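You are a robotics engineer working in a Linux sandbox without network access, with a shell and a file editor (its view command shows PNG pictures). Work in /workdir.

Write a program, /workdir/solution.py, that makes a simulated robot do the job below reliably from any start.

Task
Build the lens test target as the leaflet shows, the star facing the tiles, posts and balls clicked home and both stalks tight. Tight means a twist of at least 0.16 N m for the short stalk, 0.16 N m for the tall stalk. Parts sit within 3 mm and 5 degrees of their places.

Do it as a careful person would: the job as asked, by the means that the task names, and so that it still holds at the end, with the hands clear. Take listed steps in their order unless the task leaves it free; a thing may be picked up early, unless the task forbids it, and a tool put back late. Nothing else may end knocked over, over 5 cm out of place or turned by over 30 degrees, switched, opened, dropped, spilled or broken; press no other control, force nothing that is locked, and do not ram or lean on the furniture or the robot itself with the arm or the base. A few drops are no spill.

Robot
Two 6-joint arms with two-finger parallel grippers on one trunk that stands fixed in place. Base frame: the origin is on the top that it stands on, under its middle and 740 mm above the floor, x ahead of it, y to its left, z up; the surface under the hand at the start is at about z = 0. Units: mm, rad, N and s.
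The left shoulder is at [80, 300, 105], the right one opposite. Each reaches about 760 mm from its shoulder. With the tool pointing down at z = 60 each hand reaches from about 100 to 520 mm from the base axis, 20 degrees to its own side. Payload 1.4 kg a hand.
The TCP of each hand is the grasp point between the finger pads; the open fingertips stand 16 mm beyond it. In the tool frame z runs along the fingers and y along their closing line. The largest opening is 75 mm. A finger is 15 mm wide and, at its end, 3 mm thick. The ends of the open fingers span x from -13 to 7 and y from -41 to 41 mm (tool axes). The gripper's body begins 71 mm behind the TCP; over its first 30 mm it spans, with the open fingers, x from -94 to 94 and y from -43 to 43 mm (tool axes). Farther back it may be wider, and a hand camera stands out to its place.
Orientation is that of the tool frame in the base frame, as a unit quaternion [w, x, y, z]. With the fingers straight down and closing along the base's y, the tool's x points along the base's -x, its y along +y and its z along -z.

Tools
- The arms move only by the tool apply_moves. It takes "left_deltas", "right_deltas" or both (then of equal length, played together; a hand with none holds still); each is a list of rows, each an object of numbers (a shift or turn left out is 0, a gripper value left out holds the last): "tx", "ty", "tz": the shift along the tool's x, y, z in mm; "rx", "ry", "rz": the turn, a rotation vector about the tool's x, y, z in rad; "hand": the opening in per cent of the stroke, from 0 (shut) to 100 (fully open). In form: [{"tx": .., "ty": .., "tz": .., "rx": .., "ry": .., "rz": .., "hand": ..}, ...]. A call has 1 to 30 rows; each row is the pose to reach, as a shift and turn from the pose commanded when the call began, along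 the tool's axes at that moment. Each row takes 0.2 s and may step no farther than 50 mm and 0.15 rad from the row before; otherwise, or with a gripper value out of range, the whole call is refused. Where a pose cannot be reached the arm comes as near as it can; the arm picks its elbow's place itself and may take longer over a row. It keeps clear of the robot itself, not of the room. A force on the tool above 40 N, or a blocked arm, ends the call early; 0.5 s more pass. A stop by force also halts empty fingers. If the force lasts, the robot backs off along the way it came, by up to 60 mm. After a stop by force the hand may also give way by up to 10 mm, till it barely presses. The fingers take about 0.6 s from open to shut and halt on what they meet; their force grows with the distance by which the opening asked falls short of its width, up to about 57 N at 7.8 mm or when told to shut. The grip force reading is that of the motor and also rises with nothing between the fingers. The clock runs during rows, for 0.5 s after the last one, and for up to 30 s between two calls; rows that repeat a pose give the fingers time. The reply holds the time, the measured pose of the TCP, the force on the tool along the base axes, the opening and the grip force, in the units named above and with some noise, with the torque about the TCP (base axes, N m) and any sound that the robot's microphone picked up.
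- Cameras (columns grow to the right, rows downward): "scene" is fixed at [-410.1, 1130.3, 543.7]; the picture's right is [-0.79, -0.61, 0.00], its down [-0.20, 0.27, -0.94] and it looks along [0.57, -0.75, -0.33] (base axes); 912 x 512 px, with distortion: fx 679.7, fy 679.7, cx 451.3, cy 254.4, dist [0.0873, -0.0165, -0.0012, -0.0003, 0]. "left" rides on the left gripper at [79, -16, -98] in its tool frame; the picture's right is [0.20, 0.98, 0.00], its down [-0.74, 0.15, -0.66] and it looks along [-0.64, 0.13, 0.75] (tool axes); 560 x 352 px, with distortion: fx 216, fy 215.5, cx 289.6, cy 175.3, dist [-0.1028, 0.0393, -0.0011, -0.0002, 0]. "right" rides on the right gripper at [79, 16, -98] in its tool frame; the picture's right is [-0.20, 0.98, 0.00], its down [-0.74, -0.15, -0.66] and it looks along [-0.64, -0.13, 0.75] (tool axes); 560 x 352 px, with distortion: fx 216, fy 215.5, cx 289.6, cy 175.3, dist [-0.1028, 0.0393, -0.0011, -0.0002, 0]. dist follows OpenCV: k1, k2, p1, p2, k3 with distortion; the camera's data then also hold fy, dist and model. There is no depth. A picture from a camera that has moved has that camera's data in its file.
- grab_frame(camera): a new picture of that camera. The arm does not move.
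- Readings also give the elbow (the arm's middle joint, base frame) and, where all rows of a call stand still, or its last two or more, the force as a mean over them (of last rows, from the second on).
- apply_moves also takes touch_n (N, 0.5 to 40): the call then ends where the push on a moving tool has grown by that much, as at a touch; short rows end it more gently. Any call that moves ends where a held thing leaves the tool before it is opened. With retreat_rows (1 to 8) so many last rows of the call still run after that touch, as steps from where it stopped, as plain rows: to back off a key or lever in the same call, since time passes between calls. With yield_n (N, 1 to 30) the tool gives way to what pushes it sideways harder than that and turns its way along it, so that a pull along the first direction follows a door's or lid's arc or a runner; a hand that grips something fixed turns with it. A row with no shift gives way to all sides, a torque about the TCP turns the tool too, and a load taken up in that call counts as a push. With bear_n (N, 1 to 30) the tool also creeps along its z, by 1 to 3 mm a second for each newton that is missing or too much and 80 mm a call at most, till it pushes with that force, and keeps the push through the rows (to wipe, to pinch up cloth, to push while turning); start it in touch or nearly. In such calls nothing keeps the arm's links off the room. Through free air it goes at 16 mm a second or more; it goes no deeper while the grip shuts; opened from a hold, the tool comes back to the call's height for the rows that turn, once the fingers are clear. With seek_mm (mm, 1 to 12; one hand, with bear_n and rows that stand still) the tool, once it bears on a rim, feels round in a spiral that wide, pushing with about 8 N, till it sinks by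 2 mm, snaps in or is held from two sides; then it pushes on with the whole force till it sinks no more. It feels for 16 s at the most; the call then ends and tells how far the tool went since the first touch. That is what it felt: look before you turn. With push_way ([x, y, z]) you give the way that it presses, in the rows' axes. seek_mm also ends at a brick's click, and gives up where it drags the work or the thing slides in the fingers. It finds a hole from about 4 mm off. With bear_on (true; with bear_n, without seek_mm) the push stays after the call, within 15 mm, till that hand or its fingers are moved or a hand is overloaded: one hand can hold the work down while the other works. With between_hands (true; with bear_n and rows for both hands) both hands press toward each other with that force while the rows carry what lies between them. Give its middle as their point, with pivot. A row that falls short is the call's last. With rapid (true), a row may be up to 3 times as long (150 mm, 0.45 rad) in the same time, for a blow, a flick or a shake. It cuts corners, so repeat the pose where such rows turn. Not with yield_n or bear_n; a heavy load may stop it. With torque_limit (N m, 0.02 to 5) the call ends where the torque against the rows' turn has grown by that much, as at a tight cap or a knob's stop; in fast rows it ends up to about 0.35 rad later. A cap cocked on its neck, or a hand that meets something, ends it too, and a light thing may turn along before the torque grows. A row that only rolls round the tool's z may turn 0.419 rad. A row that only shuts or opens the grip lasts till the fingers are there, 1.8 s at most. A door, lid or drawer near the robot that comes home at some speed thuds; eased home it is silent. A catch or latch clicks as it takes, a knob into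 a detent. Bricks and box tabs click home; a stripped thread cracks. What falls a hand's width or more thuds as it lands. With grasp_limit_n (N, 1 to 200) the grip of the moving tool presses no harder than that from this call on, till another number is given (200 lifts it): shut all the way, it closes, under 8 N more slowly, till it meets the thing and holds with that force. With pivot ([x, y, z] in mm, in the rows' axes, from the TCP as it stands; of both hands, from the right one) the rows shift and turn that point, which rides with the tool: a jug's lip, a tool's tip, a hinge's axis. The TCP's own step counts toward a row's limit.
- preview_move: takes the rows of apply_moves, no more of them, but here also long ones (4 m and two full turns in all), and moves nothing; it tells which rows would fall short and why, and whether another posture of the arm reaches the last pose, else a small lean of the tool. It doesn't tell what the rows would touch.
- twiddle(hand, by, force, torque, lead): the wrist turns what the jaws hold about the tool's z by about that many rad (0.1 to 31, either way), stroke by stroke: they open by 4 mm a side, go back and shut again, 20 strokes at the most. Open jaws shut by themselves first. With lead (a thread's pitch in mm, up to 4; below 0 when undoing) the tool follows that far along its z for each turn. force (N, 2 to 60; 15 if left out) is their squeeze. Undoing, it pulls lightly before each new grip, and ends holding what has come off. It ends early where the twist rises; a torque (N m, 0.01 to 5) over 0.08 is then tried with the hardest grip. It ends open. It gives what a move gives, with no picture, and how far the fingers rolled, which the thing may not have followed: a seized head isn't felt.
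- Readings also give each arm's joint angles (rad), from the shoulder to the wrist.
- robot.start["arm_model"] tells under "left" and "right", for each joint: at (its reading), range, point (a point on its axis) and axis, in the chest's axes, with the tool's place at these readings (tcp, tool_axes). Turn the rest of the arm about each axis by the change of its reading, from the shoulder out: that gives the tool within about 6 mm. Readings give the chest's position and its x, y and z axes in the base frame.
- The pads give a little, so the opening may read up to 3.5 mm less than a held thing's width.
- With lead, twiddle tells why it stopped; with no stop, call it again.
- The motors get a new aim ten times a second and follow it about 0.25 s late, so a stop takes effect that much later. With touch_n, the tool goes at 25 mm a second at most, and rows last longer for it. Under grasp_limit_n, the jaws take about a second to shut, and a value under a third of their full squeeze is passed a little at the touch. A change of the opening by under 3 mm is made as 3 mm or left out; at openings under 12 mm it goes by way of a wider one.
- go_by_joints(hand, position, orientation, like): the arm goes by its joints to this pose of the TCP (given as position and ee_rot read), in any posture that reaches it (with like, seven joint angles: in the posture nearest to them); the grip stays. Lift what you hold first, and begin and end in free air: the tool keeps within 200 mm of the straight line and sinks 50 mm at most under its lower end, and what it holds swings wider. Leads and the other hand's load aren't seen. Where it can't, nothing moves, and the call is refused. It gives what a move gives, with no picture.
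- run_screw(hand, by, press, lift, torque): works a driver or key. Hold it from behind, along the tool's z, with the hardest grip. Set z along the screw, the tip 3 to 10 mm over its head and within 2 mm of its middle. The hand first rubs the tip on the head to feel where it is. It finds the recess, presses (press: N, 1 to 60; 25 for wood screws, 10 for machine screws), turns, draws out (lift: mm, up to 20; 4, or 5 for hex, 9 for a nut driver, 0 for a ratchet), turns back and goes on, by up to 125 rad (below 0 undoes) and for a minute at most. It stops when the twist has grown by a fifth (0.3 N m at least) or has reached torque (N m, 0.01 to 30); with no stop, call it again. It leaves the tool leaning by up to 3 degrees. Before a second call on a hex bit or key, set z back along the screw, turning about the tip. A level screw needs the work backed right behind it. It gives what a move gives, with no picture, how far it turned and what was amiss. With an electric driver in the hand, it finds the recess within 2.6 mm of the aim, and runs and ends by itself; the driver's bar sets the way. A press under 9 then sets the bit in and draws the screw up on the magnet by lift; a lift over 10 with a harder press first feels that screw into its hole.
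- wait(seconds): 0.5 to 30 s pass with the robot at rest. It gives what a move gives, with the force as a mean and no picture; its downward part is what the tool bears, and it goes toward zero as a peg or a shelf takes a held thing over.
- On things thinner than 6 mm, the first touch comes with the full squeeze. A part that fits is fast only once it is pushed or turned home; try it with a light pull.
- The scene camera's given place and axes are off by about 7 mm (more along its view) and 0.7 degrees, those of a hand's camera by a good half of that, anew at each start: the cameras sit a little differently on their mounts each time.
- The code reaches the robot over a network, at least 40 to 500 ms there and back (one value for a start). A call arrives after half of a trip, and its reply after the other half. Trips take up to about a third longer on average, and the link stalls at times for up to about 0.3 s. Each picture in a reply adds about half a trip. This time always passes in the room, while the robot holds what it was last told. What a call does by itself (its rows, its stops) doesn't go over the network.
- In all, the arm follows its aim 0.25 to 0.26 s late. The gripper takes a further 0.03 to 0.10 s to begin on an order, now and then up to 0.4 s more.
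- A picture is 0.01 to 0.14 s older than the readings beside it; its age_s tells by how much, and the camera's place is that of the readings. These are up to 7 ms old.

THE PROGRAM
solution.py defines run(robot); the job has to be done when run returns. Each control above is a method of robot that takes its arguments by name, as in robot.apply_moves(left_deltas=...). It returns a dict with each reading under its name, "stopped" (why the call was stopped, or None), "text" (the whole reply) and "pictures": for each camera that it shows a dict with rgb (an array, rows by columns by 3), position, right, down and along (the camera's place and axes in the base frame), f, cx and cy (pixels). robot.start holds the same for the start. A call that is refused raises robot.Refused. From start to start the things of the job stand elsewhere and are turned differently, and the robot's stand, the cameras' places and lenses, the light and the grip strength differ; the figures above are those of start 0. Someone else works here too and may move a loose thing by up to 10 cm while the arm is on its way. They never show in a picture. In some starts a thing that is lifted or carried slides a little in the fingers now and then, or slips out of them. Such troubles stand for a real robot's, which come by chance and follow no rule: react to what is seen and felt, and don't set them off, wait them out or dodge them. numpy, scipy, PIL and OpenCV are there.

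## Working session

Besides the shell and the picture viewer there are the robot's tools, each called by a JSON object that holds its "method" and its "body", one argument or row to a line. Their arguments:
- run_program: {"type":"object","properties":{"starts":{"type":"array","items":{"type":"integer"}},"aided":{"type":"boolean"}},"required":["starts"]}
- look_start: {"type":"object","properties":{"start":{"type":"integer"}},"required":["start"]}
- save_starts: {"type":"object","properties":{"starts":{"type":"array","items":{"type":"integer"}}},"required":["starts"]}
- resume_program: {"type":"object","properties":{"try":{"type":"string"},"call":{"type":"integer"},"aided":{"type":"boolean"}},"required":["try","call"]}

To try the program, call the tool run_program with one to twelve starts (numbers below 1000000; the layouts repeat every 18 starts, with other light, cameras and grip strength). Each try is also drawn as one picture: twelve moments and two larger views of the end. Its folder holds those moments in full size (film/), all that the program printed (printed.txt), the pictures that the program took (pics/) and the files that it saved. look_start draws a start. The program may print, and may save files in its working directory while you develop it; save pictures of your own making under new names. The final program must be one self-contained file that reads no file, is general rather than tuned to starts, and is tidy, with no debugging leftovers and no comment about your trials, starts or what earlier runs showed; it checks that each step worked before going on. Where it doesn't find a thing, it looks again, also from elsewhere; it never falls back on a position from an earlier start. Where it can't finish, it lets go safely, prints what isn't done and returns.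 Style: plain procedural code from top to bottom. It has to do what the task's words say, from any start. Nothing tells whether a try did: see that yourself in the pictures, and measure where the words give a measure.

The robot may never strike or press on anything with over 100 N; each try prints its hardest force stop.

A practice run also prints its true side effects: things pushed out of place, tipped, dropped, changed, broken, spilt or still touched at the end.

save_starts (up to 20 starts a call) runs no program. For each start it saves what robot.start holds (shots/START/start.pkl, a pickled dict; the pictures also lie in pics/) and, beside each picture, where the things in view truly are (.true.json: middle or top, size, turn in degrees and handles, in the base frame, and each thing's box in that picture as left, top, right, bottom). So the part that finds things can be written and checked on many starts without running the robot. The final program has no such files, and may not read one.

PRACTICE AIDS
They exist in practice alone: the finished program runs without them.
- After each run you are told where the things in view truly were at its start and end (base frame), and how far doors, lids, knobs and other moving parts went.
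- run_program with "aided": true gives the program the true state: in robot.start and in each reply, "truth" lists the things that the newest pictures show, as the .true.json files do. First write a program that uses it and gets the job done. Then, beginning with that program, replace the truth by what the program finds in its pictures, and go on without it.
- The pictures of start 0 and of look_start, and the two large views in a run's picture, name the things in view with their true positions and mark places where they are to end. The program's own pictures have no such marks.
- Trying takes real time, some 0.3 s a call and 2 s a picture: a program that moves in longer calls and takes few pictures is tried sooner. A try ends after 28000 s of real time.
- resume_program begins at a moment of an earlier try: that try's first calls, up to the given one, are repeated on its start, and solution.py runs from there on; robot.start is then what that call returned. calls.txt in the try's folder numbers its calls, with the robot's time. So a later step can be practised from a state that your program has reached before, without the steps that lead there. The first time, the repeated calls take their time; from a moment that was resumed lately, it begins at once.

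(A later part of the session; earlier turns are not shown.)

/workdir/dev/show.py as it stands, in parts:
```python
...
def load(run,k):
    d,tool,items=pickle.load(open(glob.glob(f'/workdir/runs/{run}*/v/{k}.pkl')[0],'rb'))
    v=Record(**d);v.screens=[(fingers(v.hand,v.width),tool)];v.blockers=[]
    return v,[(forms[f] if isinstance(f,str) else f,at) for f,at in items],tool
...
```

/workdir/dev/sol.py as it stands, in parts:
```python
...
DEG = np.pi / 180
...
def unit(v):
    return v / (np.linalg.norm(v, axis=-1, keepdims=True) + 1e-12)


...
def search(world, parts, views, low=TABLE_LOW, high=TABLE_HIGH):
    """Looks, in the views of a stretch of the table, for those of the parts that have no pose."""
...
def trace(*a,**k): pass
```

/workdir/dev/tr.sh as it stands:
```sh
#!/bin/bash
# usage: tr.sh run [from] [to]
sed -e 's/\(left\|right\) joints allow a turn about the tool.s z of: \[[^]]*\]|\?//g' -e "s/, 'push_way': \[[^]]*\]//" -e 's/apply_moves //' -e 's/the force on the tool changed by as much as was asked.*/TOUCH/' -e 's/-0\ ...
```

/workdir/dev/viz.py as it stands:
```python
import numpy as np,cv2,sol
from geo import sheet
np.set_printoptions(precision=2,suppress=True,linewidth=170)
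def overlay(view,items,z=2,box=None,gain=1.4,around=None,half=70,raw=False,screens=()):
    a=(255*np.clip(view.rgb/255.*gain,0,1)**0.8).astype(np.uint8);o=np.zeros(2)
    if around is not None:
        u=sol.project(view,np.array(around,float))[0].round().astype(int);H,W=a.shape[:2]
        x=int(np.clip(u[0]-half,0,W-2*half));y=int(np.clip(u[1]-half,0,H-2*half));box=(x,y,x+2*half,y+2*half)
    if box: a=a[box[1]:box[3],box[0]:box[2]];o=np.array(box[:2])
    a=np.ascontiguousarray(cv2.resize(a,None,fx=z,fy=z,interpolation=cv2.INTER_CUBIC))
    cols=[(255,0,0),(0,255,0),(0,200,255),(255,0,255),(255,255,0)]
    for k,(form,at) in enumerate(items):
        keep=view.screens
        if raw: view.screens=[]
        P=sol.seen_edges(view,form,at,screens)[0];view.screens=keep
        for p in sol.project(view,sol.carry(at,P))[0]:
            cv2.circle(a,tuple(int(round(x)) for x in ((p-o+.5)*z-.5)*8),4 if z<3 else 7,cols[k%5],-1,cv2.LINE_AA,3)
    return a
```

View /tmp/a.png

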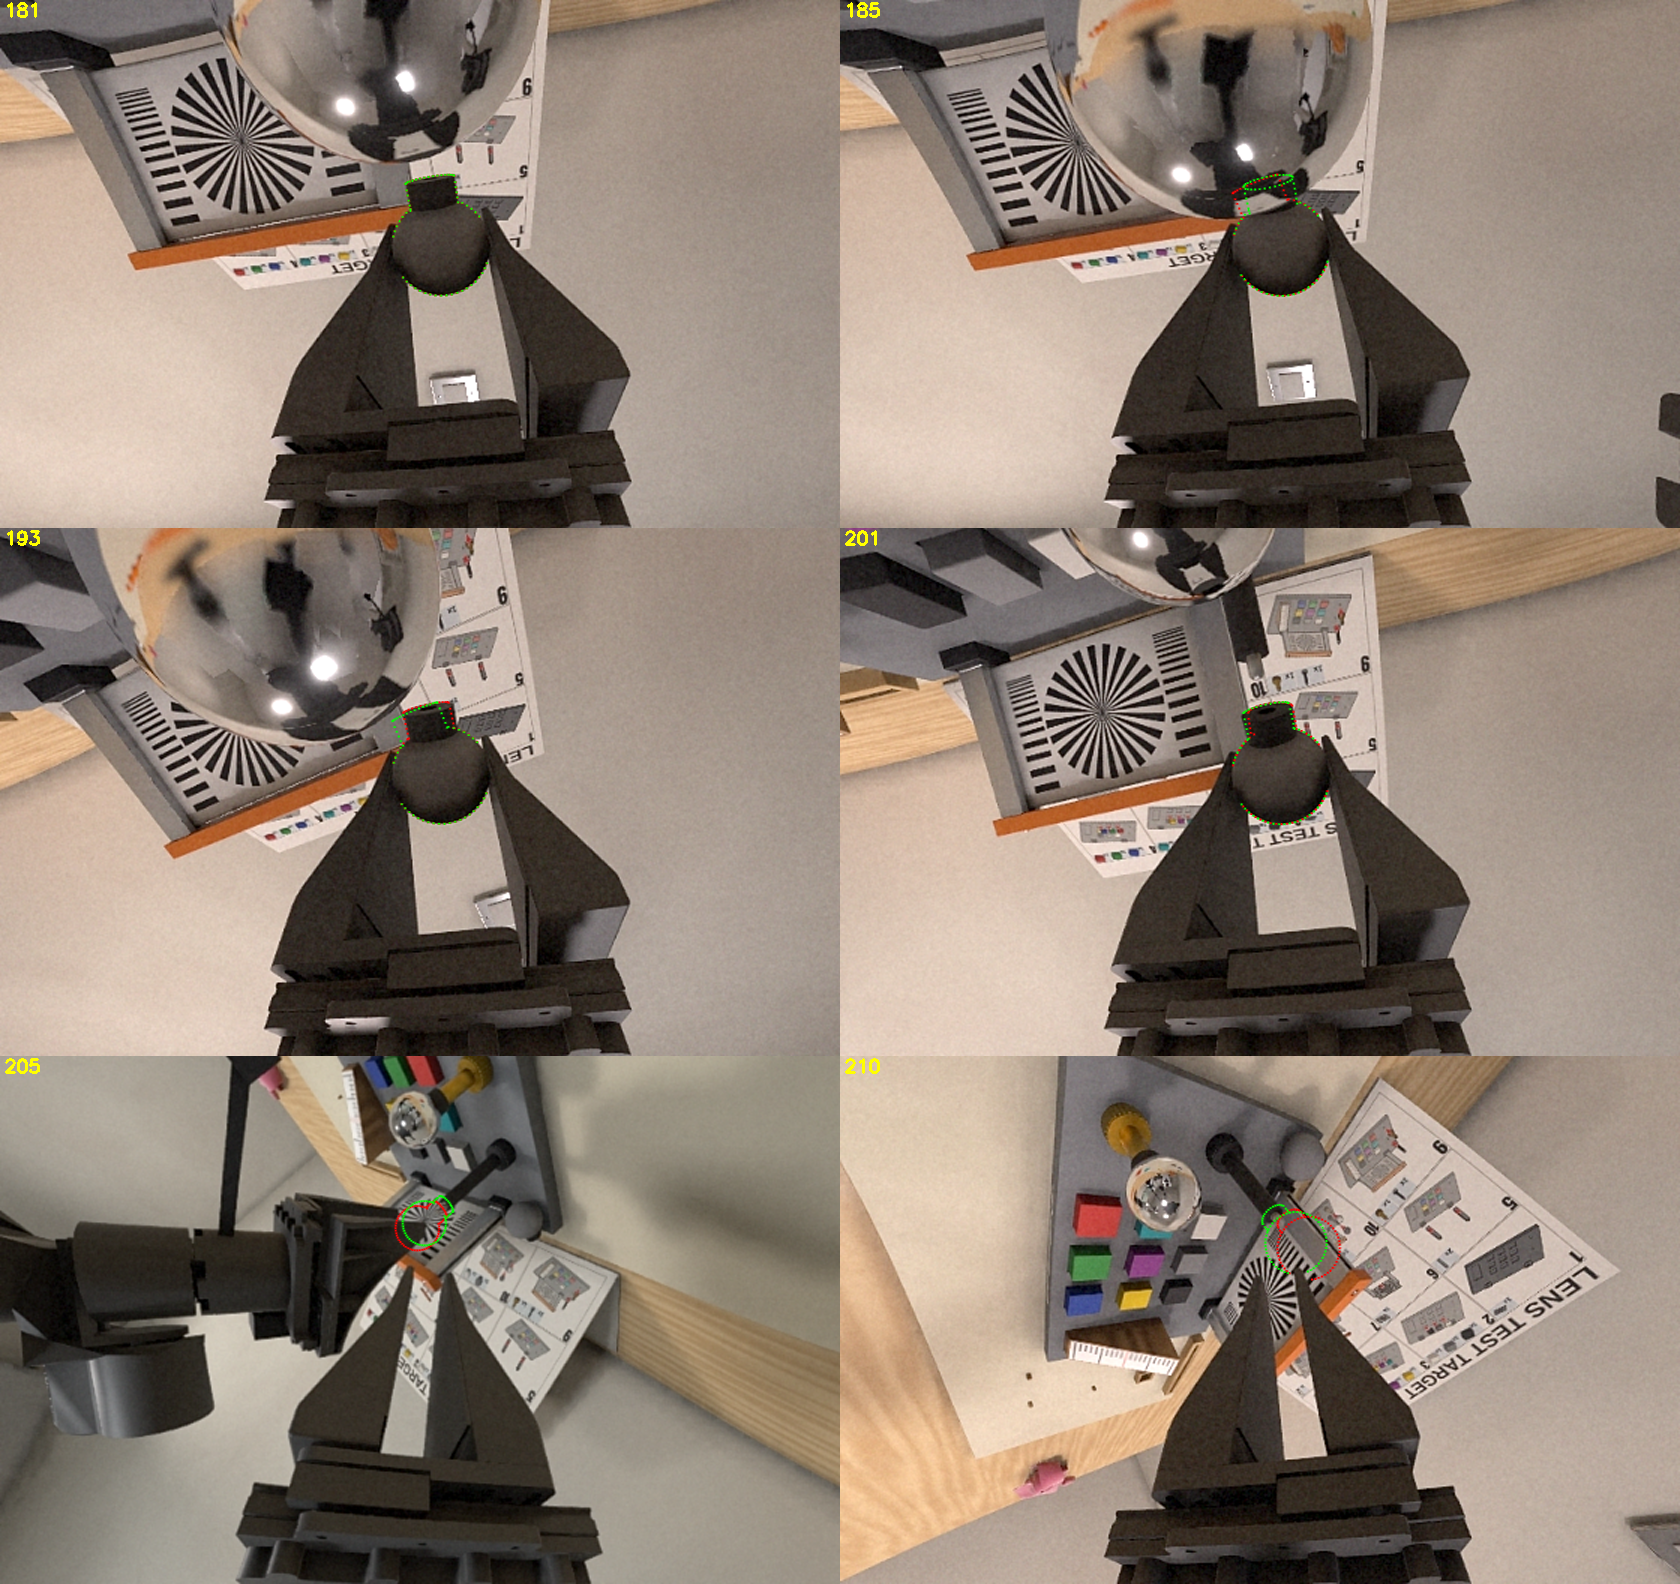

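```bash
cd /workdir/src; cat 80_plan.py; cat /workdir/dev/t_common.py /workdir/dev/t_full.py /workdir/dev/show.py /workdir/dev/c0.py
```

```text
# ---------------------------------------------------------------- choosing grips

# For each kind of part: how far above its seat it first meets the base or what stands on it.
ENTRY = {"tile": POCKET, "post": SOCKET_HEIGHT, "chart": POST_HEIGHT - GROOVE_FOOT, "rail": 13, "ramp": POCKET,
         "stalk": STUD_HEIGHT, "ball": 9}
HOVER, LIFT, STANDOFF = 12.0, 25.0, 40.0
LOOSE_GAP, WIDE_GAP, NARROW_GAP, RELEASE_GAP = 22.0, 16.0, 8.0, 7.0
CHART_DROPS = (0, 15, 30, 45)


def pinches(azimuths, width, points, pitches, cost=0.0):
    """Grips that close across z on each point (x, y, z, how far along the fingers it lies, cost).
    At azimuth 0 they close along y; the fingers are pitched from straight down by each angle."""
    grips = []
    for azimuth, point, pitch, flip in itertools.product(azimuths, points, pitches, (0, np.pi)):
        rot = turn(azimuth * DEG * EZ) @ turn(pitch * DEG * EY) @ DOWN @ turn(flip * EZ)
        grips.append((pose(point[:3], rot) @ pose([1, 0, -point[3]]), width, cost + point[4] + (pitch / 70) ** 2))
    return grips


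def grip_list(part):
    steep = range(-90, 91, 15)
    if part.kind == "tile":
        return pinches((0, 90), 27.9, [(0, 0, 14.5, 11, 0), (0, 0, 12.5, 11, 0.3), (0, 0, 16, 10.5, 0.3)], range(-40, 41, 10))
    if part.kind == "post":
        points = [(0, 0, z, 3, cost) for z, cost in ((108, 0.3), (90, 0), (70, 0), (50, 0))]
        return pinches((0,), 19.8, points, steep, 0.2) + pinches((90,), 16, points, steep)
    if part.kind == "chart":
        points = [(0, y, z, 5, (y / 70) ** 2 + (90 - z) / 80) for y in range(-66, 67, 22) for z in (90, 70, 50, 25)]
        return pinches((90,), 4, points, range(-110, 111, 10))
    if part.kind == "rail":
        points = [(0, y, z, 11, (y / 50) ** 2 + (z - 7) / 4) for y in range(-66, 67, 22) for z in (7, 9.5)]
        return pinches((90,), 20, points, range(-70, 71, 10))
    if part.kind == "ramp":
        return pinches((0,), 35.8, [(10, 0, 28, 5, 0), (25, 0, 38, 5, 0.2), (-5, 0, 22, 7, 0.3)], range(-75, 76, 15))
    if part.kind == "stalk":
        top, across = part.form.high[2] - 9, [side * angle for side in (1, -1) for angle in range(30, 141, 10)]
        return (pinches((0, 90), 12.9, [(0, 0, z, 5, abs(top - 13 - z) / 30) for z in np.arange(top - 13, 31, -15)], (0,))
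                + pinches((0,), 12.9, [(0, 0, z, along, (along - 8) / 8) for z in (29, top - 9) for along in (8, 11.5)], across)
                + pinches((0,), FOOT_WIDTH, [(0, 0, 7, 7, 0)], across))
    return pinches((0,), 37.9, [(0, 0, BALL_MIDDLE, 4, 0), (0, 0, BALL_MIDDLE, 9, 0.3)], range(-90, 91, 10))


def grips_of(part):
    """The part's grips as arrays: tool pose in the part's frame, width and cost."""
    if not hasattr(part, "grips"):
        at, width, cost = (np.array(column) for column in zip(*grip_list(part)))
        keep = room(carry(at, BODY_SPHERES[:, :3]), BODY_SPHERES[:, 3], [(part.form, np.eye(4))]) > 8
        part.grips = Record(at=at[keep], width=width[keep], cost=cost[keep], ease=0.0)
    return part.grips


def backed(tool, distance):
    return tool @ pose(-distance * EZ)


def turned_alike(part, at):
    """The poses in which the part fills the same place."""
    return at @ spin(EZ, np.arange(part.turns) * 2 * np.pi / part.turns)


def strain(world, arm, part, stations, openings, ease=0.0):
    """The cost of visiting each row of tool poses at its opening; inf where that is impossible.
    With ease, so many mm less room are asked for."""
    joints, margin = joints_for(arm, stations)
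    margin = margin.min(1)
    cost = np.where(margin > 0.04 - 0.015 * ease, 3 * np.clip(1 - margin / 0.25, 0, 1) ** 2, np.inf)
    others = obstacles_for(world, arm, part)[len(world.floors):]

    def batches():
        for opening in np.unique(openings):
            rows = np.flatnonzero(np.isfinite(cost) & (openings == opening))
            for first in range(0, len(rows), 100):
                yield rows[first:first + 100], hand_spheres(arm.name, opening)

    for rows, spheres in batches():
        low = room(carry(stations[rows, 0], spheres[:, :3]), spheres[:, 3] + 7 * (spheres[:, 3] > 10), world.floors, 4)
        cost[rows] += np.where(low > 0.3 - ease, 0.8 * (1 - low / 4) ** 2, np.inf)
    for rows, spheres in batches():
        side = arm_room(arm, joints[rows], spheres, others, 12).min(1)
        cost[rows] += np.where(side > 1 - ease / 2, 4 * (1 - side / 12) ** 3, np.inf)
    return cost


def cheapest(costs, poses):
    """For each grip, the least of its costs over several poses, and that pose."""
    best = costs.argmin(0)
    return costs[best, np.arange(costs.shape[1])], poses[best]


def pick_poses(world, part, at, loosely):
    """The poses that grips may assume for a part that lies so, and their costs. Closing fingers true up a slight twist."""
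    if part.form.round_z and tilt(at) < 0.3:
        return turned_alike(part, at)[::2], 0
    if part.form.round_z:
        at = at @ spin(EZ, np.arctan2(-at[2, 1], -at[2, 0]))
    if part.kind == "chart":
        return at @ spin(EY, np.array([0, -2, -4]) * DEG), np.array([0, 0.5, 1.5])
    if not loosely:
        return at[None], 0
    twists = unit(world.dice.normal(size=(80, 3))) * np.linspace(0.1, 0.6, 80)[:, None]
    return at @ pose(part.form.centre, turn(twists)) @ pose(-part.form.centre), 20 * (twists ** 2).sum(1)


def pick_costs(world, arm, part, at, spare, loosely=False):
    """For each grip: the cost of taking the part with the fingers so much wider than it, and the pose that this assumes."""
    grips, (poses, extra) = grips_of(part), pick_poses(world, part, at, loosely)
    tools = (poses[:, None] @ grips.at).reshape(-1, 4, 4)
    stations = np.stack([tools, backed(tools, 15), backed(tools, STANDOFF), shifted(tools, LIFT * EZ)], 1)
    costs = strain(world, arm, part, stations, np.tile(grips.width + spare, len(poses)))
    costs += 6 * tools[:, 2, 1] ** 2 + 0.5 * (1 + tools[:, 2, 2]) + (spare < WIDE_GAP)
    for hand, tool in part.shunned:
        costs += 4 * (hand == arm.name) * np.exp(-((gap(tools, tool) / [40, 40, 40, 0.4, 0.4, 0.4]) ** 2).sum(1))
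    return cheapest(costs.reshape(len(poses), -1) + np.reshape(extra, (-1, 1)), poses)


def put_costs(world, arm, part, grips, poses, hover):
    """For each of the poses and each grip: the cost of lowering the part there from so high, and leaving it."""
    tools = (poses[:, None] @ grips.at).reshape(-1, 4, 4)
    hover = np.repeat(hover * np.ones(len(poses)), len(grips.at))[:, None] * EZ
    stations = np.stack([tools, shifted(tools, hover / 2), shifted(tools, hover), backed(tools, 30)], 1)
    return strain(world, arm, part, stations, np.tile(grips.width + RELEASE_GAP, len(poses)), grips.ease).reshape(len(poses), -1)


def seat_costs(world, arm, part, grips):
    """For each grip: the cost of seating the part, and the pose in which it is let go. A stalk also needs room to turn."""
    seats, drops = turned_alike(part, world.base @ part.seat), np.array(CHART_DROPS if part.kind == "chart" else [0])
    seats = shifted(seats, drops[:, None] * EZ)
    usable = (grips.at[:, 2, 2] < -0.99) | (part.kind != "stalk")
    costs = np.full((len(seats), len(usable)), np.inf)
    if usable.any():
        chosen = Record(at=grips.at[usable], width=grips.width[usable], ease=grips.ease)
        costs[:, usable] = put_costs(world, arm, part, chosen, seats, ENTRY[part.kind] + HOVER - drops)
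    if part.kind == "stalk":
        costs = costs + sum(np.roll(costs, turns, 0).clip(0, 2) for turns in (1, 2, 3))
    return cheapest(costs + drops[:, None] / 12 + grips.cost, seats)


def free_spots(world, part, rest):
    """Poses on the open mat or table in which the part could be put down, in random order."""
    others, lying = world.fixtures + known_things(world, part), resting(part.form, rest)
    for _ in range(1500):
        place = np.r_[world.dice.uniform((150, -450), (480, 450)), 0]
        at = pose(place + floor_at(world, place) * EZ, turn(world.dice.uniform(0, 2 * np.pi) * EZ)) @ lying
        spheres = part_spheres(part.form, at)
        round_it = (spheres[:, None, :3] + ring(8, 0, count=4)).reshape(-1, 3)
        if np.ptp(floor_at(world, round_it)) == 0 and room(spheres[None, :, :3], spheres[:, 3], others)[0] > 20:
            yield at


def standoff(part, grip):
    """How far a hand has to draw back from a grip to be clear of the part."""
    backs = np.arange(STANDOFF, 131, 10)
    fingertips = carry(backed(grip, backs[:, None]), FINGER_SPHERES[:, :3])
    return backs[np.argmax(room(fingertips, FINGER_SPHERES[:, 3], [(part.form, np.eye(4))], 12))]


def hands_apart(arms, grips, widths):
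    """The gap between two hands at two grips of a part, also while they come and go."""
    hands = [hand_spheres(arm.name, width + WIDE_GAP) for arm, width in zip(arms, widths)]
    near, far = ([carry(backed(grip, back), hand[:, :3]) for hand, grip in zip(hands, grips)] for back in (0, 25))
    return min((cdist(one, two) - hands[0][:, 3:] - hands[1][:, 3]).min() for one, two in (near, (near[0], far[1]), (far[0], near[1])))


def meeting(world, part, arms, grips):
    """A pose in the air in which one hand can pass the part on to the other, and its cost."""
    places = world.dice.uniform((200, -150, 170), (400, 150, 330), (4000, 3))
    poses = pose(places, Rotation.random(len(places), random_state=world.dice).as_matrix()) @ pose(-part.form.centre)
    solved = [joints_for(arm, np.stack([poses @ grip, backed(poses @ grip, standoff(part, grip))], 1)) for arm, grip in zip(arms, grips)]
    margin = np.min([margins.min(1) for _, margins in solved], 0)
    for index in np.argsort(-margin)[:min(12, (margin > 0.1).sum())]:
        rows = [joints[index] for joints, _ in solved]
        gaps = [arm_room(arm, joints, hand_spheres(arm.name, 40, (part.form, inverse(grip))), obstacles_for(world, arm, part)[:-2])
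                for arm, joints, grip in zip(arms, rows, grips)]
        if np.min(gaps) >= 25 and cdist(*[link_centres(arm.name, joints[0]) for arm, joints in zip(arms, rows)]).min() > 150:
            return 3 * np.clip(1 - margin[index] / 0.25, 0, 1) ** 2, poses[index]
    return np.inf, None


def best_meeting(world, part, giver, firsts, totals, bound):
    """The cheapest hand-over that costs less than a bound, if any. totals: the costs of each first grip with each of the part's."""
    arms, best = (giver, world.arms[OTHER[giver.name]]), Record(cost=bound, at=None)
    tries = 16
    for first, second in zip(*np.unravel_index(np.argsort(totals, None)[:2500], totals.shape)):
        if not totals[first, second] < best.cost or not tries:
            break
        grips = (firsts.at[first], part.grips.at[second])
        clear = hands_apart(arms, grips, (firsts.width[first], part.grips.width[second]))
        if clear > 8:
            cost, at = meeting(world, part, arms, grips)
            cost, tries = cost + totals[first, second] + max(0, 20 - clear) / 6, tries - 1
            if cost < best.cost:
                best = Record(cost=cost, at=at, first=first, second=second)
    return best if best.at is not None else None


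def best_way(world, part, loosely):
    """The cheapest way to take a part: straight to its seat, by the other hand, or by a spot on the table."""
    arms, grips, spares = list(world.arms.values()), grips_of(part), (LOOSE_GAP,) if loosely else (WIDE_GAP, NARROW_GAP)
    picks = [[pick_costs(world, arm, part, part.at, spare, loosely) for spare in spares] for arm in arms]
    costs = np.array([[cost for cost, _ in row] for row in picks])
    takes, seats = costs.min(1), np.array([seat_costs(world, arm, part, grips)[0] for arm in arms])

    def way(cost, which, grip, spot=None, passing=None):
        spare = costs[which, :, grip].argmin()
        twist = inverse(part.at) @ picks[which][spare][1][grip]
        return Record(cost=cost, arm=arms[which], grip=twist @ grips.at[grip], width=grips.width[grip],
                      opening=grips.width[grip] + spares[spare], standoff=STANDOFF, spot=spot, passing=passing,
                      grasp=inverse(twist @ grips.at[grip] if part.kind == "ball" else grips.at[grip]))

    def lowest(totals):
        return (totals.min(), *np.unravel_index(totals.argmin(), totals.shape))

    best = way(*lowest(takes + seats))
    for which in range(2) if part.kind not in ("tile", "ball") else ():
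        totals = (takes[which] + grips.cost / 2)[:, None] + seats[1 - which] + 3.5
        passing = best_meeting(world, part, arms[which], grips, totals, best.cost)
        best = way(passing.cost, which, passing.first, passing=passing) if passing else best
    for at in itertools.islice(free_spots(world, part, part.rests[0]), 0 if part.kind == "chart" else 30):
        if best.cost < takes.min() + 6:
            break
        rests = np.array([pick_costs(world, arm, part, at, WIDE_GAP)[0] for arm in arms])
        cost, which, grip = lowest(takes + rests + grips.cost + 4 + (rests + seats).min())
        if cost < best.cost:
            best = way(cost, which, grip, spot=at)
    return best


def at_rest(world):
    """The world as it is when both arms are parked."""
    arms = {hand: Record(**dict(vars(arm), joints=mirrored(hand, PARKED))) for hand, arm in world.arms.items()}
    return Record(**dict(vars(world), arms=arms))


def plan_for(world, part):
    plan = best_way(at_rest(world), part, False)
    if plan.cost > 14 and part.kind not in ("chart", "rail"):
        plan = min(plan, best_way(at_rest(world), part, True), key=lambda way: way.cost)
    if not np.isfinite(plan.cost):
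        raise Failed(f"no grip reaches the {part.name}")
    plan.arm = world.arms[plan.arm.name]
    return plan
import pickle as _pk, time as _tm, os as _os, json as _js
_log = open('trace.txt', 'w'); _N = [0, 0]
def _fmt(a):
    if isinstance(a, (float, np.floating)): return '%.2f' % a
    if isinstance(a, np.ndarray): return '[' + ' '.join('%.1f' % x for x in a.ravel()) + ']'
    return str(a)
def trace(*a, view=None, items=()):
    tag = ''
    if view is not None:
        _N[1] += 1; tag = ' <v%d>' % _N[1]; _os.makedirs('v', exist_ok=True)
        d = {k: x for k, x in vars(view).items() if k not in ('tint', 'screens', 'blockers')}
        names = {id(BASE): 'BASE'}; names.update({id(p.form): p.name for p in _W[0].parts})
        _pk.dump((d, view.screens[0][1], [(names.get(id(f), f), at) for f, at in items]), open('v/%d.pkl' % _N[1], 'wb'))
    _log.write('%d ' % _N[0] + ' '.join(map(_fmt, a)) + tag + '\n'); _log.flush()
class _Proxy:
    def __init__(s, r): s._r = r; s.start = r.start; s.Refused = r.Refused; s.f = open('replies.txt', 'w'); s.p = open('calls.pkl', 'wb')
    def __getattr__(s, k):
        def call(**kw):
            t = _tm.time(); r = getattr(s._r, k)(**kw); _N[0] += 1
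            _pk.dump((_N[0], k, kw, {a: b for a, b in r.items() if a != 'pictures'}), s.p); s.p.flush()
            opt = {a: b for a, b in kw.items() if not a.endswith('deltas')}
            s.f.write('#%d %s %s (%.1fs real)\n%s\n' % (_N[0], k, opt, _tm.time() - t, r['text'])); s.f.flush()
            extra = [l for l in r['text'].splitlines() if not l.startswith(('clock', 'left_', 'right_', 'chest'))]
            if k != 'grab_frame':
                h = 'left' if 'left_deltas' in kw or kw.get('hand') == 'left' else 'right'
                if opt or r['stopped'] or len(extra) > 1: trace('   >', k, opt, 'F', np.array(r[h + '_force']), 'w', r[h + '_width'], '|'.join(extra)[:330])
            return r
        return call
_W = [None]
def _save(world, tag):
    r = world.robot; world.robot = None; _os.makedirs('w', exist_ok=True)
    _pk.dump((world, _N[0]), open('w/%d.pkl' % _N[0], 'wb')); world.robot = r; trace('== saved', tag)
def _renew(world):
    olds = {p.name: p for p in world.parts}; world.parts = []
    for new in new_parts():
        old = olds[new.name]; keep = {k: getattr(old, k) for k in ('at', 'placed', 'last', 'lost', 'fast', 'shunned') if hasattr(old, k)}
        keep.setdefault('fast', old.placed and old.kind in FASTENINGS)
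        old.__dict__.pop('grips', None); old.__dict__.update(vars(new), **keep); world.parts.append(old); grips_of(old)
    for arm in world.arms.values(): arm.balks = getattr(arm, 'balks', 0)
    world.astray = getattr(world, 'astray', False)
    world.mat = getattr(world, 'mat', world.base); world.snaps = getattr(world, 'snaps', 0)
    world.trunk = [(POLE, np.eye(4))] + [(PEDESTAL, pose(arm_foot(hand))) for hand in SIDE]
    world.floors = [(TABLE, np.eye(4)), (MAT, world.mat), (HOLDERS, world.mat), (BASE, world.base)]
    world.fixtures = world.trunk + [(LEAFLET, world.mat), (OUTSKIRTS, world.mat)]
    return world
def _load(path, robot):
    world, n = _pk.load(open(path, 'rb')); world.robot = robot; _N[0] = n; _renew(world)
    for arm in world.arms.values(): arm.joints = read_joints(arm.name, robot.start) if 'left_position' in robot.start else arm.joints
    return world
_CFG = _js.load(open('/workdir/dev/cfg.json')) if _os.path.exists('/workdir/dev/cfg.json') else {}
import traceback as _tb
_run,_survey,_new_world,_build_in=run,survey,new_world,build_in
def run(robot):
    global survey,new_world,build_in
    robot=_Proxy(robot)
    def new_world(robot):
        _W[0]=_load(_CFG['resume'],robot) if _CFG.get('resume') else _new_world(robot)
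        return _W[0]
    if _CFG.get('resume'): survey=lambda world: None
    def build_in(world,part):
        k=world.parts.index(part)
        if k>_CFG.get('upto',99): raise Failed('enough')
        if k in _CFG.get('parts',range(18)) and not (part.placed and (part.fast or part.kind not in FASTENINGS)): _build_in(world,part)
    try: _run(robot)
    except Exception:
        trace(_tb.format_exc().replace('\n','\n%d '%_N[0]));print('CRASH',_tb.format_exc()[-200:])
    _save(_W[0],'end')
# usage: show.py run v1 v2 ... [-z zoom] [-c cols] [-crop]
import sys,pickle,glob,__main__
import sol
from sol import *
from viz import *
forms={p.name:p.form for p in new_parts()};forms['BASE']=BASE
def load(run,k):
    d,tool,items=pickle.load(open(glob.glob(f'/workdir/runs/{run}*/v/{k}.pkl')[0],'rb'))
    v=Record(**d);v.screens=[(fingers(v.hand,v.width),tool)];v.blockers=[]
    return v,[(forms[f] if isinstance(f,str) else f,at) for f,at in items],tool
if __name__=='__main__':
    a=sys.argv[2:];z=1.5;c=2;crop=0;raw=False;ks=[]
    while a:
        x=a.pop(0)
        if x=='-z': z=float(a.pop(0))
        elif x=='-c': c=int(a.pop(0))
        elif x=='-crop': crop=int(a.pop(0))
        elif x=='-raw': raw=True
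        else: ks.append(x)
    ims=[]
    for k in ks:
        run=sys.argv[1]
        if ':' in k: run,k=k.split(':')
        v,items,tool=load(run,k)
        im=overlay(v,[] if raw else items,z=z,around=carry(items[-1][1],items[-1][0].centre) if crop else None,half=crop,screens=items[-1:] if False else ())
        cv2.putText(im,k,(4,16),0,.6,(255,255,0),2);ims.append(im)
    sheet(ims,c)
import pickle,sys,glob,__main__
import sol
from sol import *
np.set_printoptions(precision=1,suppress=True,linewidth=170)
def calls(run):
    f=open(glob.glob(f'/workdir/runs/{run}*/calls.pkl')[0],'rb');out=[]
    try:
        while 1: out.append(pickle.load(f))
    except EOFError: return out
def world_at(run,n):
    fs=sorted(glob.glob(f'/workdir/runs/{run}*/w/*.pkl'),key=lambda f:int(f.split('/')[-1][:-4]))
    f=[f for f in fs if int(f.split('/')[-1][:-4])<=n][-1]
    return _renew(pickle.load(open(f,"rb"))[0])
_t=open("/workdir/dev/t_common.py").read();exec(_t[_t.index("def _renew"):_t.index("def _load")])
```

```bash
cd /workdir/dev; export OMP_NUM_THREADS=1; W=190 ./tr.sh 032_start39 694 840 | cut -c1-170 | grep -v creep | head -120
```

```text
694 == saved mirror ball
694 PLAN mirror ball right 0.57 direct [-3.7 -0.1 28.2] [0.8 0 -0.6]
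697 spot mirror ball 0.30 0.84 [0.1 0 0 0.1 0.1 0.1] <v147>
698   settle [-0.2 0.7 -0.4] [0.1 0.2 -0.2]
699    > {'touch_n': 12} F [-3.4 -1.0 -0.5] w 54.30 
699   settle [0.6 0.5 1.0] [-0.3 -0.2 0]
702 in hand 0.83 57 [-0.4 0.7 -0.3 0 0 0.1] free 0.80 [-0.5 0.8 -1.3 1.1 0.3 -0.2] <v148>
706 base 0.75 403 [0.4 -0.5 -0.1 -0.1 0.1 -0.3] <v149>
706 base 0.69 440 [-1.3 -1.0 1.0 -0.5 0.3 -0.1] <v150>
706 in hand 0.65 89 [-0.7 -1.0 0 -1.4 1.1 0] free 0.66 [-0.9 -1.3 0 -1.9 1.7 0] <v151>
706 witness <v152>
711 over [2.3 4.3 8.5 1.7 -0.9 0] F [-0.7 -0.3 4.9] -> 11.20
711 over [2.3 4.3 8.5 1.7 -0.9 0] F [-0.7 -0.3 4.9] -> 11.20
714 base 0.74 399 [0 -0.5 0.4 -0.2 0.2 -0.2] <v153>
714 base 0.70 413 [-1.1 -0.7 0.5 -0.3 0.3 -0.1] <v154>
714 in hand 0.62 91 [-0.6 -1.0 -0.1 -1.7 1.0 0] free 0.64 [-1.2 -1.8 -0.2 -3.5 2.2 0] <v155>
714 witness <v156>
719 over [-0.9 0.2 6.5 0.4 -0.2 0] F [0.5 1.9 7.2] -> 11.27
719 over [-0.9 0.2 6.5 0.4 -0.2 0] F [0.5 1.9 7.2] -> 11.27
722 base 0.76 403 [-0.4 0.1 0.5 -0.2 0.2 -0.2] <v157>
722 base 0.69 411 [-0.9 -0.4 0.3 -0.3 0.2 -0.1] <v158>
722 in hand 0.67 93 [-0.6 -1.1 -0.1 -2.6 1.5 0] free 0.68 [-1.3 -2.2 -0.2 -4.9 3.0 0] <v159>
722 witness <v160>
727 over [2.2 2.0 6.0 1.3 -0.7 0] F [0.3 1.5 8.5] -> 12.07
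727 over [2.2 1.4 6.0 1.3 -0.7 -0.1] F [0.3 1.5 8.5] -> 12.07
730 base 0.75 397 [0.2 -0.7 0 -0.2 0.2 -0.2] <v161>
730 base 0.66 418 [-1.2 -0.4 0.6 -0.3 0.3 -0.1] <v162>
730 in hand 0.58 90 [-1.1 -2.1 0.1 -4.0 2.7 0] free 0.67 [-3.2 -5.2 -0.1 -10.7 6.3 -0.3] <v163>
730 SLID
730 witness <v164>
735 over [2.5 4.1 8.2 1.4 -0.8 -0.4] F [-0.5 -1.9 4.6] -> 10.82
735 over [3.0 4.8 8.2 1.4 -0.8 -0.9] F [-0.5 -1.9 4.6] -> 10.82
738 base 0.78 394 [-0.8 0.6 1.2 -0.2 0.1 0] <v165>
738 base 0.66 413 [-1.0 -0.4 0.3 -0.4 0.4 -0.1] <v166>
738 in hand 0.68 97 [-0.4 -0.5 -0.1 -0.7 0.3 0] free 0.68 [-0.4 -0.6 -0.1 -0.8 0.3 0] <v167>
738 witness <v168>
743 over [1.6 4.1 7.3 1.4 -0.6 0] F [-0.7 -2.3 5.2] -> 10.56
743 over [0.6 3.9 7.3 1.4 -0.6 0.3] F [-0.7 -2.3 5.2] -> 10.56
746 base 0.79 386 [-0.6 0.6 1.2 -0.1 0.2 -0.2] <v169>
746 base 0.66 401 [-1.2 -0.2 0.6 -0.4 0.4 -0.1] <v170>
746 in hand 0.68 97 [-0.3 -0.5 -0.1 -0.8 0.2 0] free 0.68 [-0.8 -1.3 -0.1 -2.6 1.3 0] <v171>
746 witness <v172>
751 over [0.7 2.8 7.2 1.3 -0.5 0.2] F [1.0 0.6 4.2] -> 9.44
751 over [1.7 2.1 7.2 1.3 -0.5 0.8] F [1.0 0.6 4.2] -> 9.44
754 base 0.78 388 [-1.2 0.4 0.7 -0.2 0.2 -0.2] <v173>
754 base 0.66 411 [-1.0 -0.2 0 -0.3 0.4 -0.1] <v174>
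754 in hand 0.68 97 [0 0 0 -0.2 0.1 0] free 0.69 [-0.1 -0.2 0 -0.5 0.2 0] <v175>
754 witness <v176>
759 over [0.9 3.9 7.9 1.2 -0.5 -0.1] F [0.7 -0.7 4.5] -> 10.46
759 over [0.6 5.2 7.9 1.2 -0.5 -0.7] F [0.7 -0.7 4.5] -> 10.46
762 base 0.77 392 [-0.6 0.4 1.1 -0.1 0.2 -0.1] <v177>
762 base 0.64 402 [-0.7 -0.5 -0.1 -0.3 0.4 -0.1] <v178>
762 in hand 0.66 96 [-0.2 -0.3 0 -0.3 0.2 0] free 0.66 [-0.2 -0.4 0 -0.4 0.3 0] <v179>
762 witness <v180>
767 over [0.5 -0.2 5.5 0.1 -0.2 -0.2] F [-2.2 -2.6 7.3] -> 10.79
767 over [-0.2 -1.5 5.5 0.1 -0.2 -0.8] F [-2.2 -2.6 7.3] -> 10.79
770 base 0.78 380 [-0.5 0.3 0.2 -0.2 0.2 -0.3] <v181>
770 base 0.67 416 [-0.7 -0.2 0.5 -0.4 0.2 0] <v182>
770 in hand 0.70 94 [-0.1 -0.2 0.1 -0.7 0.3 0] free 0.70 [-0.1 -0.3 0 -0.9 0.5 -0.1] <v183>
770 witness <v184>
775 over [0.9 3.1 8.1 1.5 -0.5 0.1] F [-0.3 -1.5 7.0] -> 13.29
775 over [2.4 3.6 8.1 1.5 -0.5 1.0] F [-0.3 -1.5 7.0] -> 13.29
778 base 0.78 382 [-0.9 1.0 0.8 -0.1 0.2 -0.2] <v185>
778 base 0.65 418 [-0.7 -0.1 0.7 -0.4 0.2 0] <v186>
778 in hand 0.70 97 [-0.5 -0.8 0.1 -2.0 1.2 0] free 0.70 [-0.6 -1.0 0.1 -2.5 1.5 -0.1] <v187>
778 witness <v188>
783 over [1.1 4.9 7.2 1.8 -0.7 0] F [-1.8 -4.3 5.2] -> 10.56
783 over [-0.5 5.5 7.2 1.8 -0.7 0.5] F [-1.8 -4.3 5.2] -> 10.56
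786 base 0.75 357 [0.1 -0.6 0.1 -0.2 0.2 -0.3] <v189>
786 base 0.65 407 [-0.4 -0.1 -0.2 -0.3 0.2 0] <v190>
786 in hand 0.70 98 [-0.5 -0.9 0 -2.0 1.0 0] free 0.71 [-0.6 -1.0 0 -2.4 1.1 -0.1] <v191>
786 witness <v192>
791 over [1.3 2.9 8.4 1.3 -0.4 -0.1] F [-1.2 -1.0 3.4] -> 9.82
791 over [2.1 1.2 8.4 1.3 -0.4 -1.2] F [-1.2 -1.0 3.4] -> 9.82
795 base 0.73 381 [-0.9 0.2 0.9 -0.1 0 0.3] <v193>
795 base 0.65 405 [-1.5 -1.0 0.7 -0.4 0.2 -0.1] <v194>
795 in hand 0.55 105 [-0.4 -0.6 0.3 0.7 -0.2 0] free 0.56 [-1.2 -1.8 0 -1.3 0.9 0] <v195>
795 witness <v196>
800 over [3.0 4.6 7.1 1.4 -0.7 -0.2] F [-4.4 -7.0 2.7] -> 7.85
800 over [3.6 6.4 7.1 1.4 -0.7 -0.4] F [-4.4 -7.0 2.7] -> 7.85
803 base 0.76 383 [0.0 -0.2 1.0 -0.1 0.1 -0.3] <v197>
803 base 0.67 402 [-1.1 -0.4 0.6 -0.3 0.2 -0.1] <v198>
803 in hand 0.65 103 [-0.6 -1.1 0.1 -2.0 1.2 0] free 0.65 [-0.9 -1.5 0.3 -3.2 2.2 0] <v199>
803 witness <v200>
808 over [-0.5 0.5 4.6 0.6 -0.4 0] F [-5.5 -13.2 6.2] -> 8.90
808 over [-2.3 -0.5 4.6 0.6 -0.4 1.3] F [-5.5 -13.2 6.2] -> 8.90
811 base 0.78 382 [-1.4 0.3 -0.2 -0.3 0.3 -0.4] <v201>
811 base 0.65 411 [-1.2 -0.6 0.6 -0.4 0.3 -0.1] <v202>
811 in hand 0.68 105 [-0.4 -0.9 0.2 -1.9 0.9 0] free 0.69 [0 -0.4 0.2 -0.7 0.1 -0.1] <v203>
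811 witness <v204>
816 over [2.2 3.9 8.2 1.2 -0.5 -0.1] F [-1.0 -2.0 4.3] -> 10.63
816 over [4.2 3.5 8.2 1.2 -0.5 -0.3] F [-1.0 -2.0 4.3] -> 10.63
819 base 0.72 383 [-0.1 0 0.8 0.1 -0.1 0] <v205>
819 base 0.66 411 [-1.1 -0.5 0.6 -0.4 0.2 -0.1] <v206>
819 in hand 0.58 106 [-0.2 -0.6 0.1 0 -0.2 0] free 0.55 [-1.1 -2.0 0.4 -2.5 1.2 0] <v207>
819 witness <v208>
824 over [0.7 2.4 7.1 0.9 -0.3 -0.1] F [-0.4 -1.7 2.5] -> 7.62
824 over [-0.5 4.2 7.1 0.9 -0.3 -1.5] F [-0.4 -1.7 2.5] -> 7.62
827 base 0.74 379 [0.0 0 0.9 -0.1 0.2 -0.3] <v209>
827 base 0.67 413 [-1.0 -0.5 0.6 -0.4 0.3 -0.1] <v210>
827 in hand 0.61 104 [-0.1 -0.5 0.1 -0.1 -0.3 0] free 0.62 [-0.9 -1.7 0.2 -2.8 1.5 0] <v211>
827 witness <v212>
832 over [0.5 2.2 5.5 0.8 -0.3 0] F [-0.6 -2.0 5.6] -> 9.12
832 over [0.3 0 5.5 0.8 -0.3 0.6] F [-0.6 -2.0 5.6] -> 9.12
833 TROUBLE mirror ball the mirror ball does not go in
833 == saved mirror ball
837 in hand 0.84 58 [0.6 0 -0.2 -0.2 0.3 0.1] free 0.85 [0.6 0 0.2 -1.0 2.0 0.1] <v213>
839 over [0.4 0.2 -0.7 0 0 0.1] F [1.0 -0.4 1.5] -> -0.72
```

```bash
cd /workdir/dev; export OMP_NUM_THREADS=1; python3 show.py 032_start39 151 152 163 164 211 212 -c 2 -z 4 -crop 70
```

```text
(no output)
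```

View /tmp/a.png

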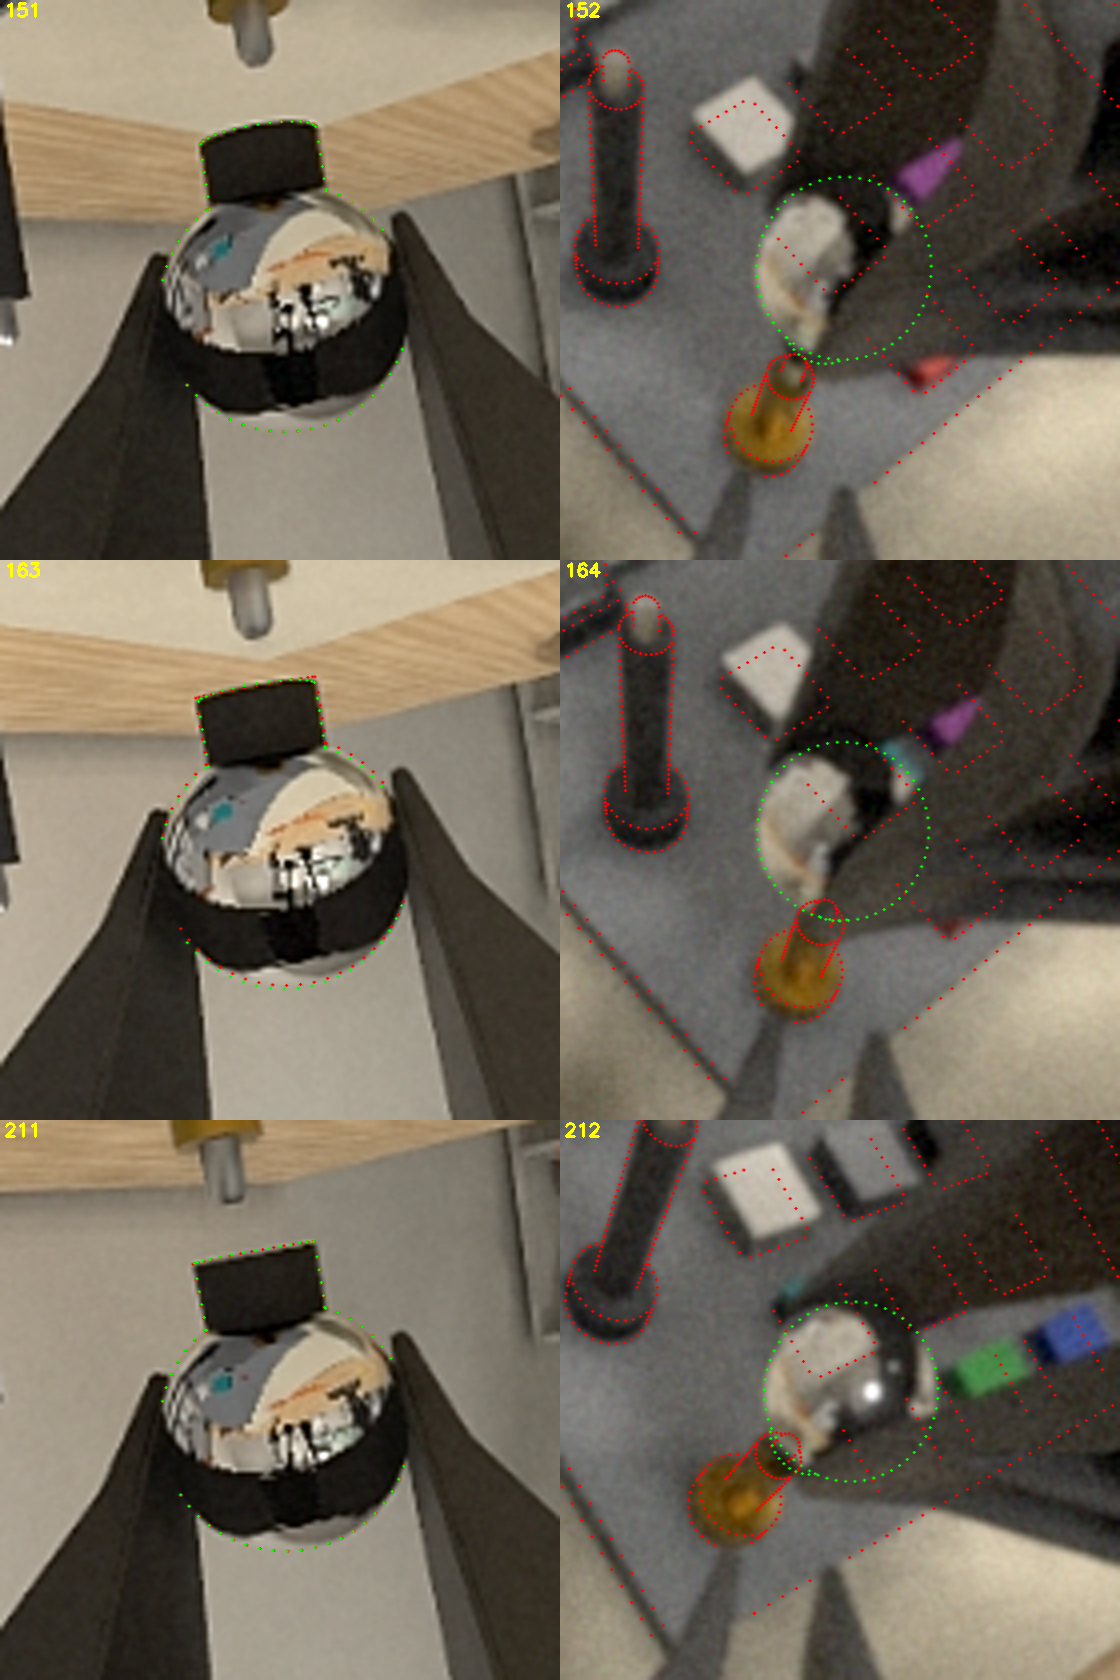

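```bash
cd /workdir/dev; export OMP_NUM_THREADS=1; cat > bs.py <<'EOF'
# ball statistics
import re,glob,sys,pickle
from show import *
for f in sorted(glob.glob('/workdir/runs/0[23]*/trace.txt')):
    run=f.split('/')[-2]
    if int(run[:3])<int(sys.argv[1]): continue
    L=open(f).read().splitlines();cur=None;out=[]
    for l in L:
        m=re.search(r'== saved (.*)',l)
        if m:
            cur=Record(name=m.group(1),wit=[],over=[],plan='',snap=False,slid=0,own=[]) if 'ball' in m.group(1) else None
            if cur: out.append(cur)
        if not cur: continue
        if 'PLAN' in l: cur.plan=l.split('PLAN')[1].split('ball')[1]
        m=re.search(r'witness <v(\d+)',l)
        if m: cur.wit.append(int(m.group(1)))
        if 'heard: snap' in l: cur.snap=True
        if 'SLID' in l: cur.slid+=1
    for c in out:
        if not c.wit: continue
        v,items,tool=load(run,c.wit[0]);at=items[-1][1];v0,i0,t0=load(run,c.wit[0]-1)
        s=unit(v.at[:3,3]-at[:3,3]);s0=unit(v0.at[:3,3]-at[:3,3])
        print(run,c.name[:6],'tries',len(c.wit),'slid',c.slid,'snap',int(c.snap),'wit el %.0f d %.0f'%(np.arcsin(s[2])/DEG,np.linalg.norm(v.at[:3,3]-at[:3,3])),'own el %.0f'%(np.arcsin(s0[2])/DEG),'az diff %.0f'%(np.arccos(unit(s[:2])@unit(s0[:2]))/DEG),'toolz %.2f'%t0[2,2],v0.hand,'v',c.wit[0])
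EOF
python3 bs.py 22
```

```text
025_start5 mirror tries 1 slid 0 snap 1 wit el 50 d 193 own el 6 az diff 101 toolz -0.51 right v 30
025_start5 grey b tries 3 slid 0 snap 1 wit el 8 d 256 own el 16 az diff 90 toolz -0.65 right v 38
026_start18 mirror tries 6 slid 0 snap 0 wit el 48 d 187 own el -6 az diff 108 toolz -0.35 right v 146
026_start18 mirror tries 6 slid 0 snap 0 wit el 47 d 219 own el 5 az diff 91 toolz -0.51 right v 173
026_start18 mirror tries 6 slid 0 snap 0 wit el 38 d 203 own el 4 az diff 64 toolz -0.50 right v 200
026_start18 mirror tries 6 slid 0 snap 0 wit el 56 d 212 own el 14 az diff 91 toolz -0.65 right v 227
027_start21 mirror tries 1 slid 0 snap 1 wit el 61 d 211 own el 14 az diff 112 toolz -0.64 right v 129
027_start21 grey b tries 2 slid 0 snap 1 wit el 24 d 226 own el 71 az diff 165 toolz -0.51 left v 140
027_start23 mirror tries 1 slid 0 snap 1 wit el 26 d 208 own el 5 az diff 52 toolz -0.51 right v 141
027_start23 grey b tries 2 slid 0 snap 1 wit el 47 d 235 own el 14 az diff 121 toolz -0.65 right v 151
027_start24 mirror tries 1 slid 0 snap 1 wit el 3 d 210 own el 4 az diff 95 toolz -0.51 right v 138
027_start24 grey b tries 1 slid 0 snap 1 wit el 24 d 261 own el 14 az diff 100 toolz -0.65 right v 148
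027_start25 mirror tries 2 slid 0 snap 0 wit el 14 d 268 own el 84 az diff 175 toolz -0.77 left v 177
030_start31 mirror tries 5 slid 0 snap 1 wit el 36 d 225 own el 4 az diff 111 toolz -0.51 right v 154
030_start31 grey b tries 1 slid 0 snap 1 wit el 23 d 230 own el 14 az diff 55 toolz -0.65 right v 185
030_start33 mirror tries 1 slid 1 snap 1 wit el 4 d 259 own el 82 az diff 117 toolz -0.77 left v 181
030_start33 grey b tries 2 slid 0 snap 1 wit el 14 d 246 own el 4 az diff 53 toolz -0.51 right v 191
030_start35 mirror tries 1 slid 0 snap 0 wit el 45 d 199 own el 14 az diff 106 toolz -0.65 right v 229
031_start35 grey b tries 5 slid 0 snap 1 wit el 33 d 278 own el -16 az diff 114 toolz -0.18 left v 24
032_start36 mirror tries 1 slid 0 snap 1 wit el 15 d 209 own el 14 az diff 95 toolz -0.64 right v 141
032_start36 grey b tries 1 slid 0 snap 1 wit el 14 d 283 own el -7 az diff 51 toolz -0.34 right v 151
032_start38 mirror tries 1 slid 0 snap 1 wit el 19 d 285 own el 14 az diff 50 toolz -0.64 right v 172
032_start38 grey b tries 6 slid 3 snap 0 wit el 18 d 298 own el -5 az diff 52 toolz -0.36 right v 182
032_start39 mirror tries 16 slid 1 snap 0 wit el 59 d 222 own el 14 az diff 120 toolz -0.65 right v 152
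032_start39 mirror tries 1 slid 0 snap 1 wit el 42 d 186 own el -7 az diff 85 toolz -0.34 right v 221
032_start39 grey b tries 1 slid 1 snap 1 wit el 22 d 234 own el 71 az diff 169 toolz -0.51 left v 231
032_start40 mirror tries 1 slid 0 snap 1 wit el 16 d 211 own el 4 az diff 75 toolz -0.52 right v 152
032_start40 grey b tries 1 slid 0 snap 1 wit el 20 d 219 own el 22 az diff 57 toolz -0.77 right v 167
032_start46 mirror tries 1 slid 0 snap 1 wit el 49 d 221 own el 14 az diff 113 toolz -0.65 right v 149
032_start46 grey b tries 1 slid 0 snap 1 wit el 4 d 222 own el -7 az diff 98 toolz -0.36 right v 159
```

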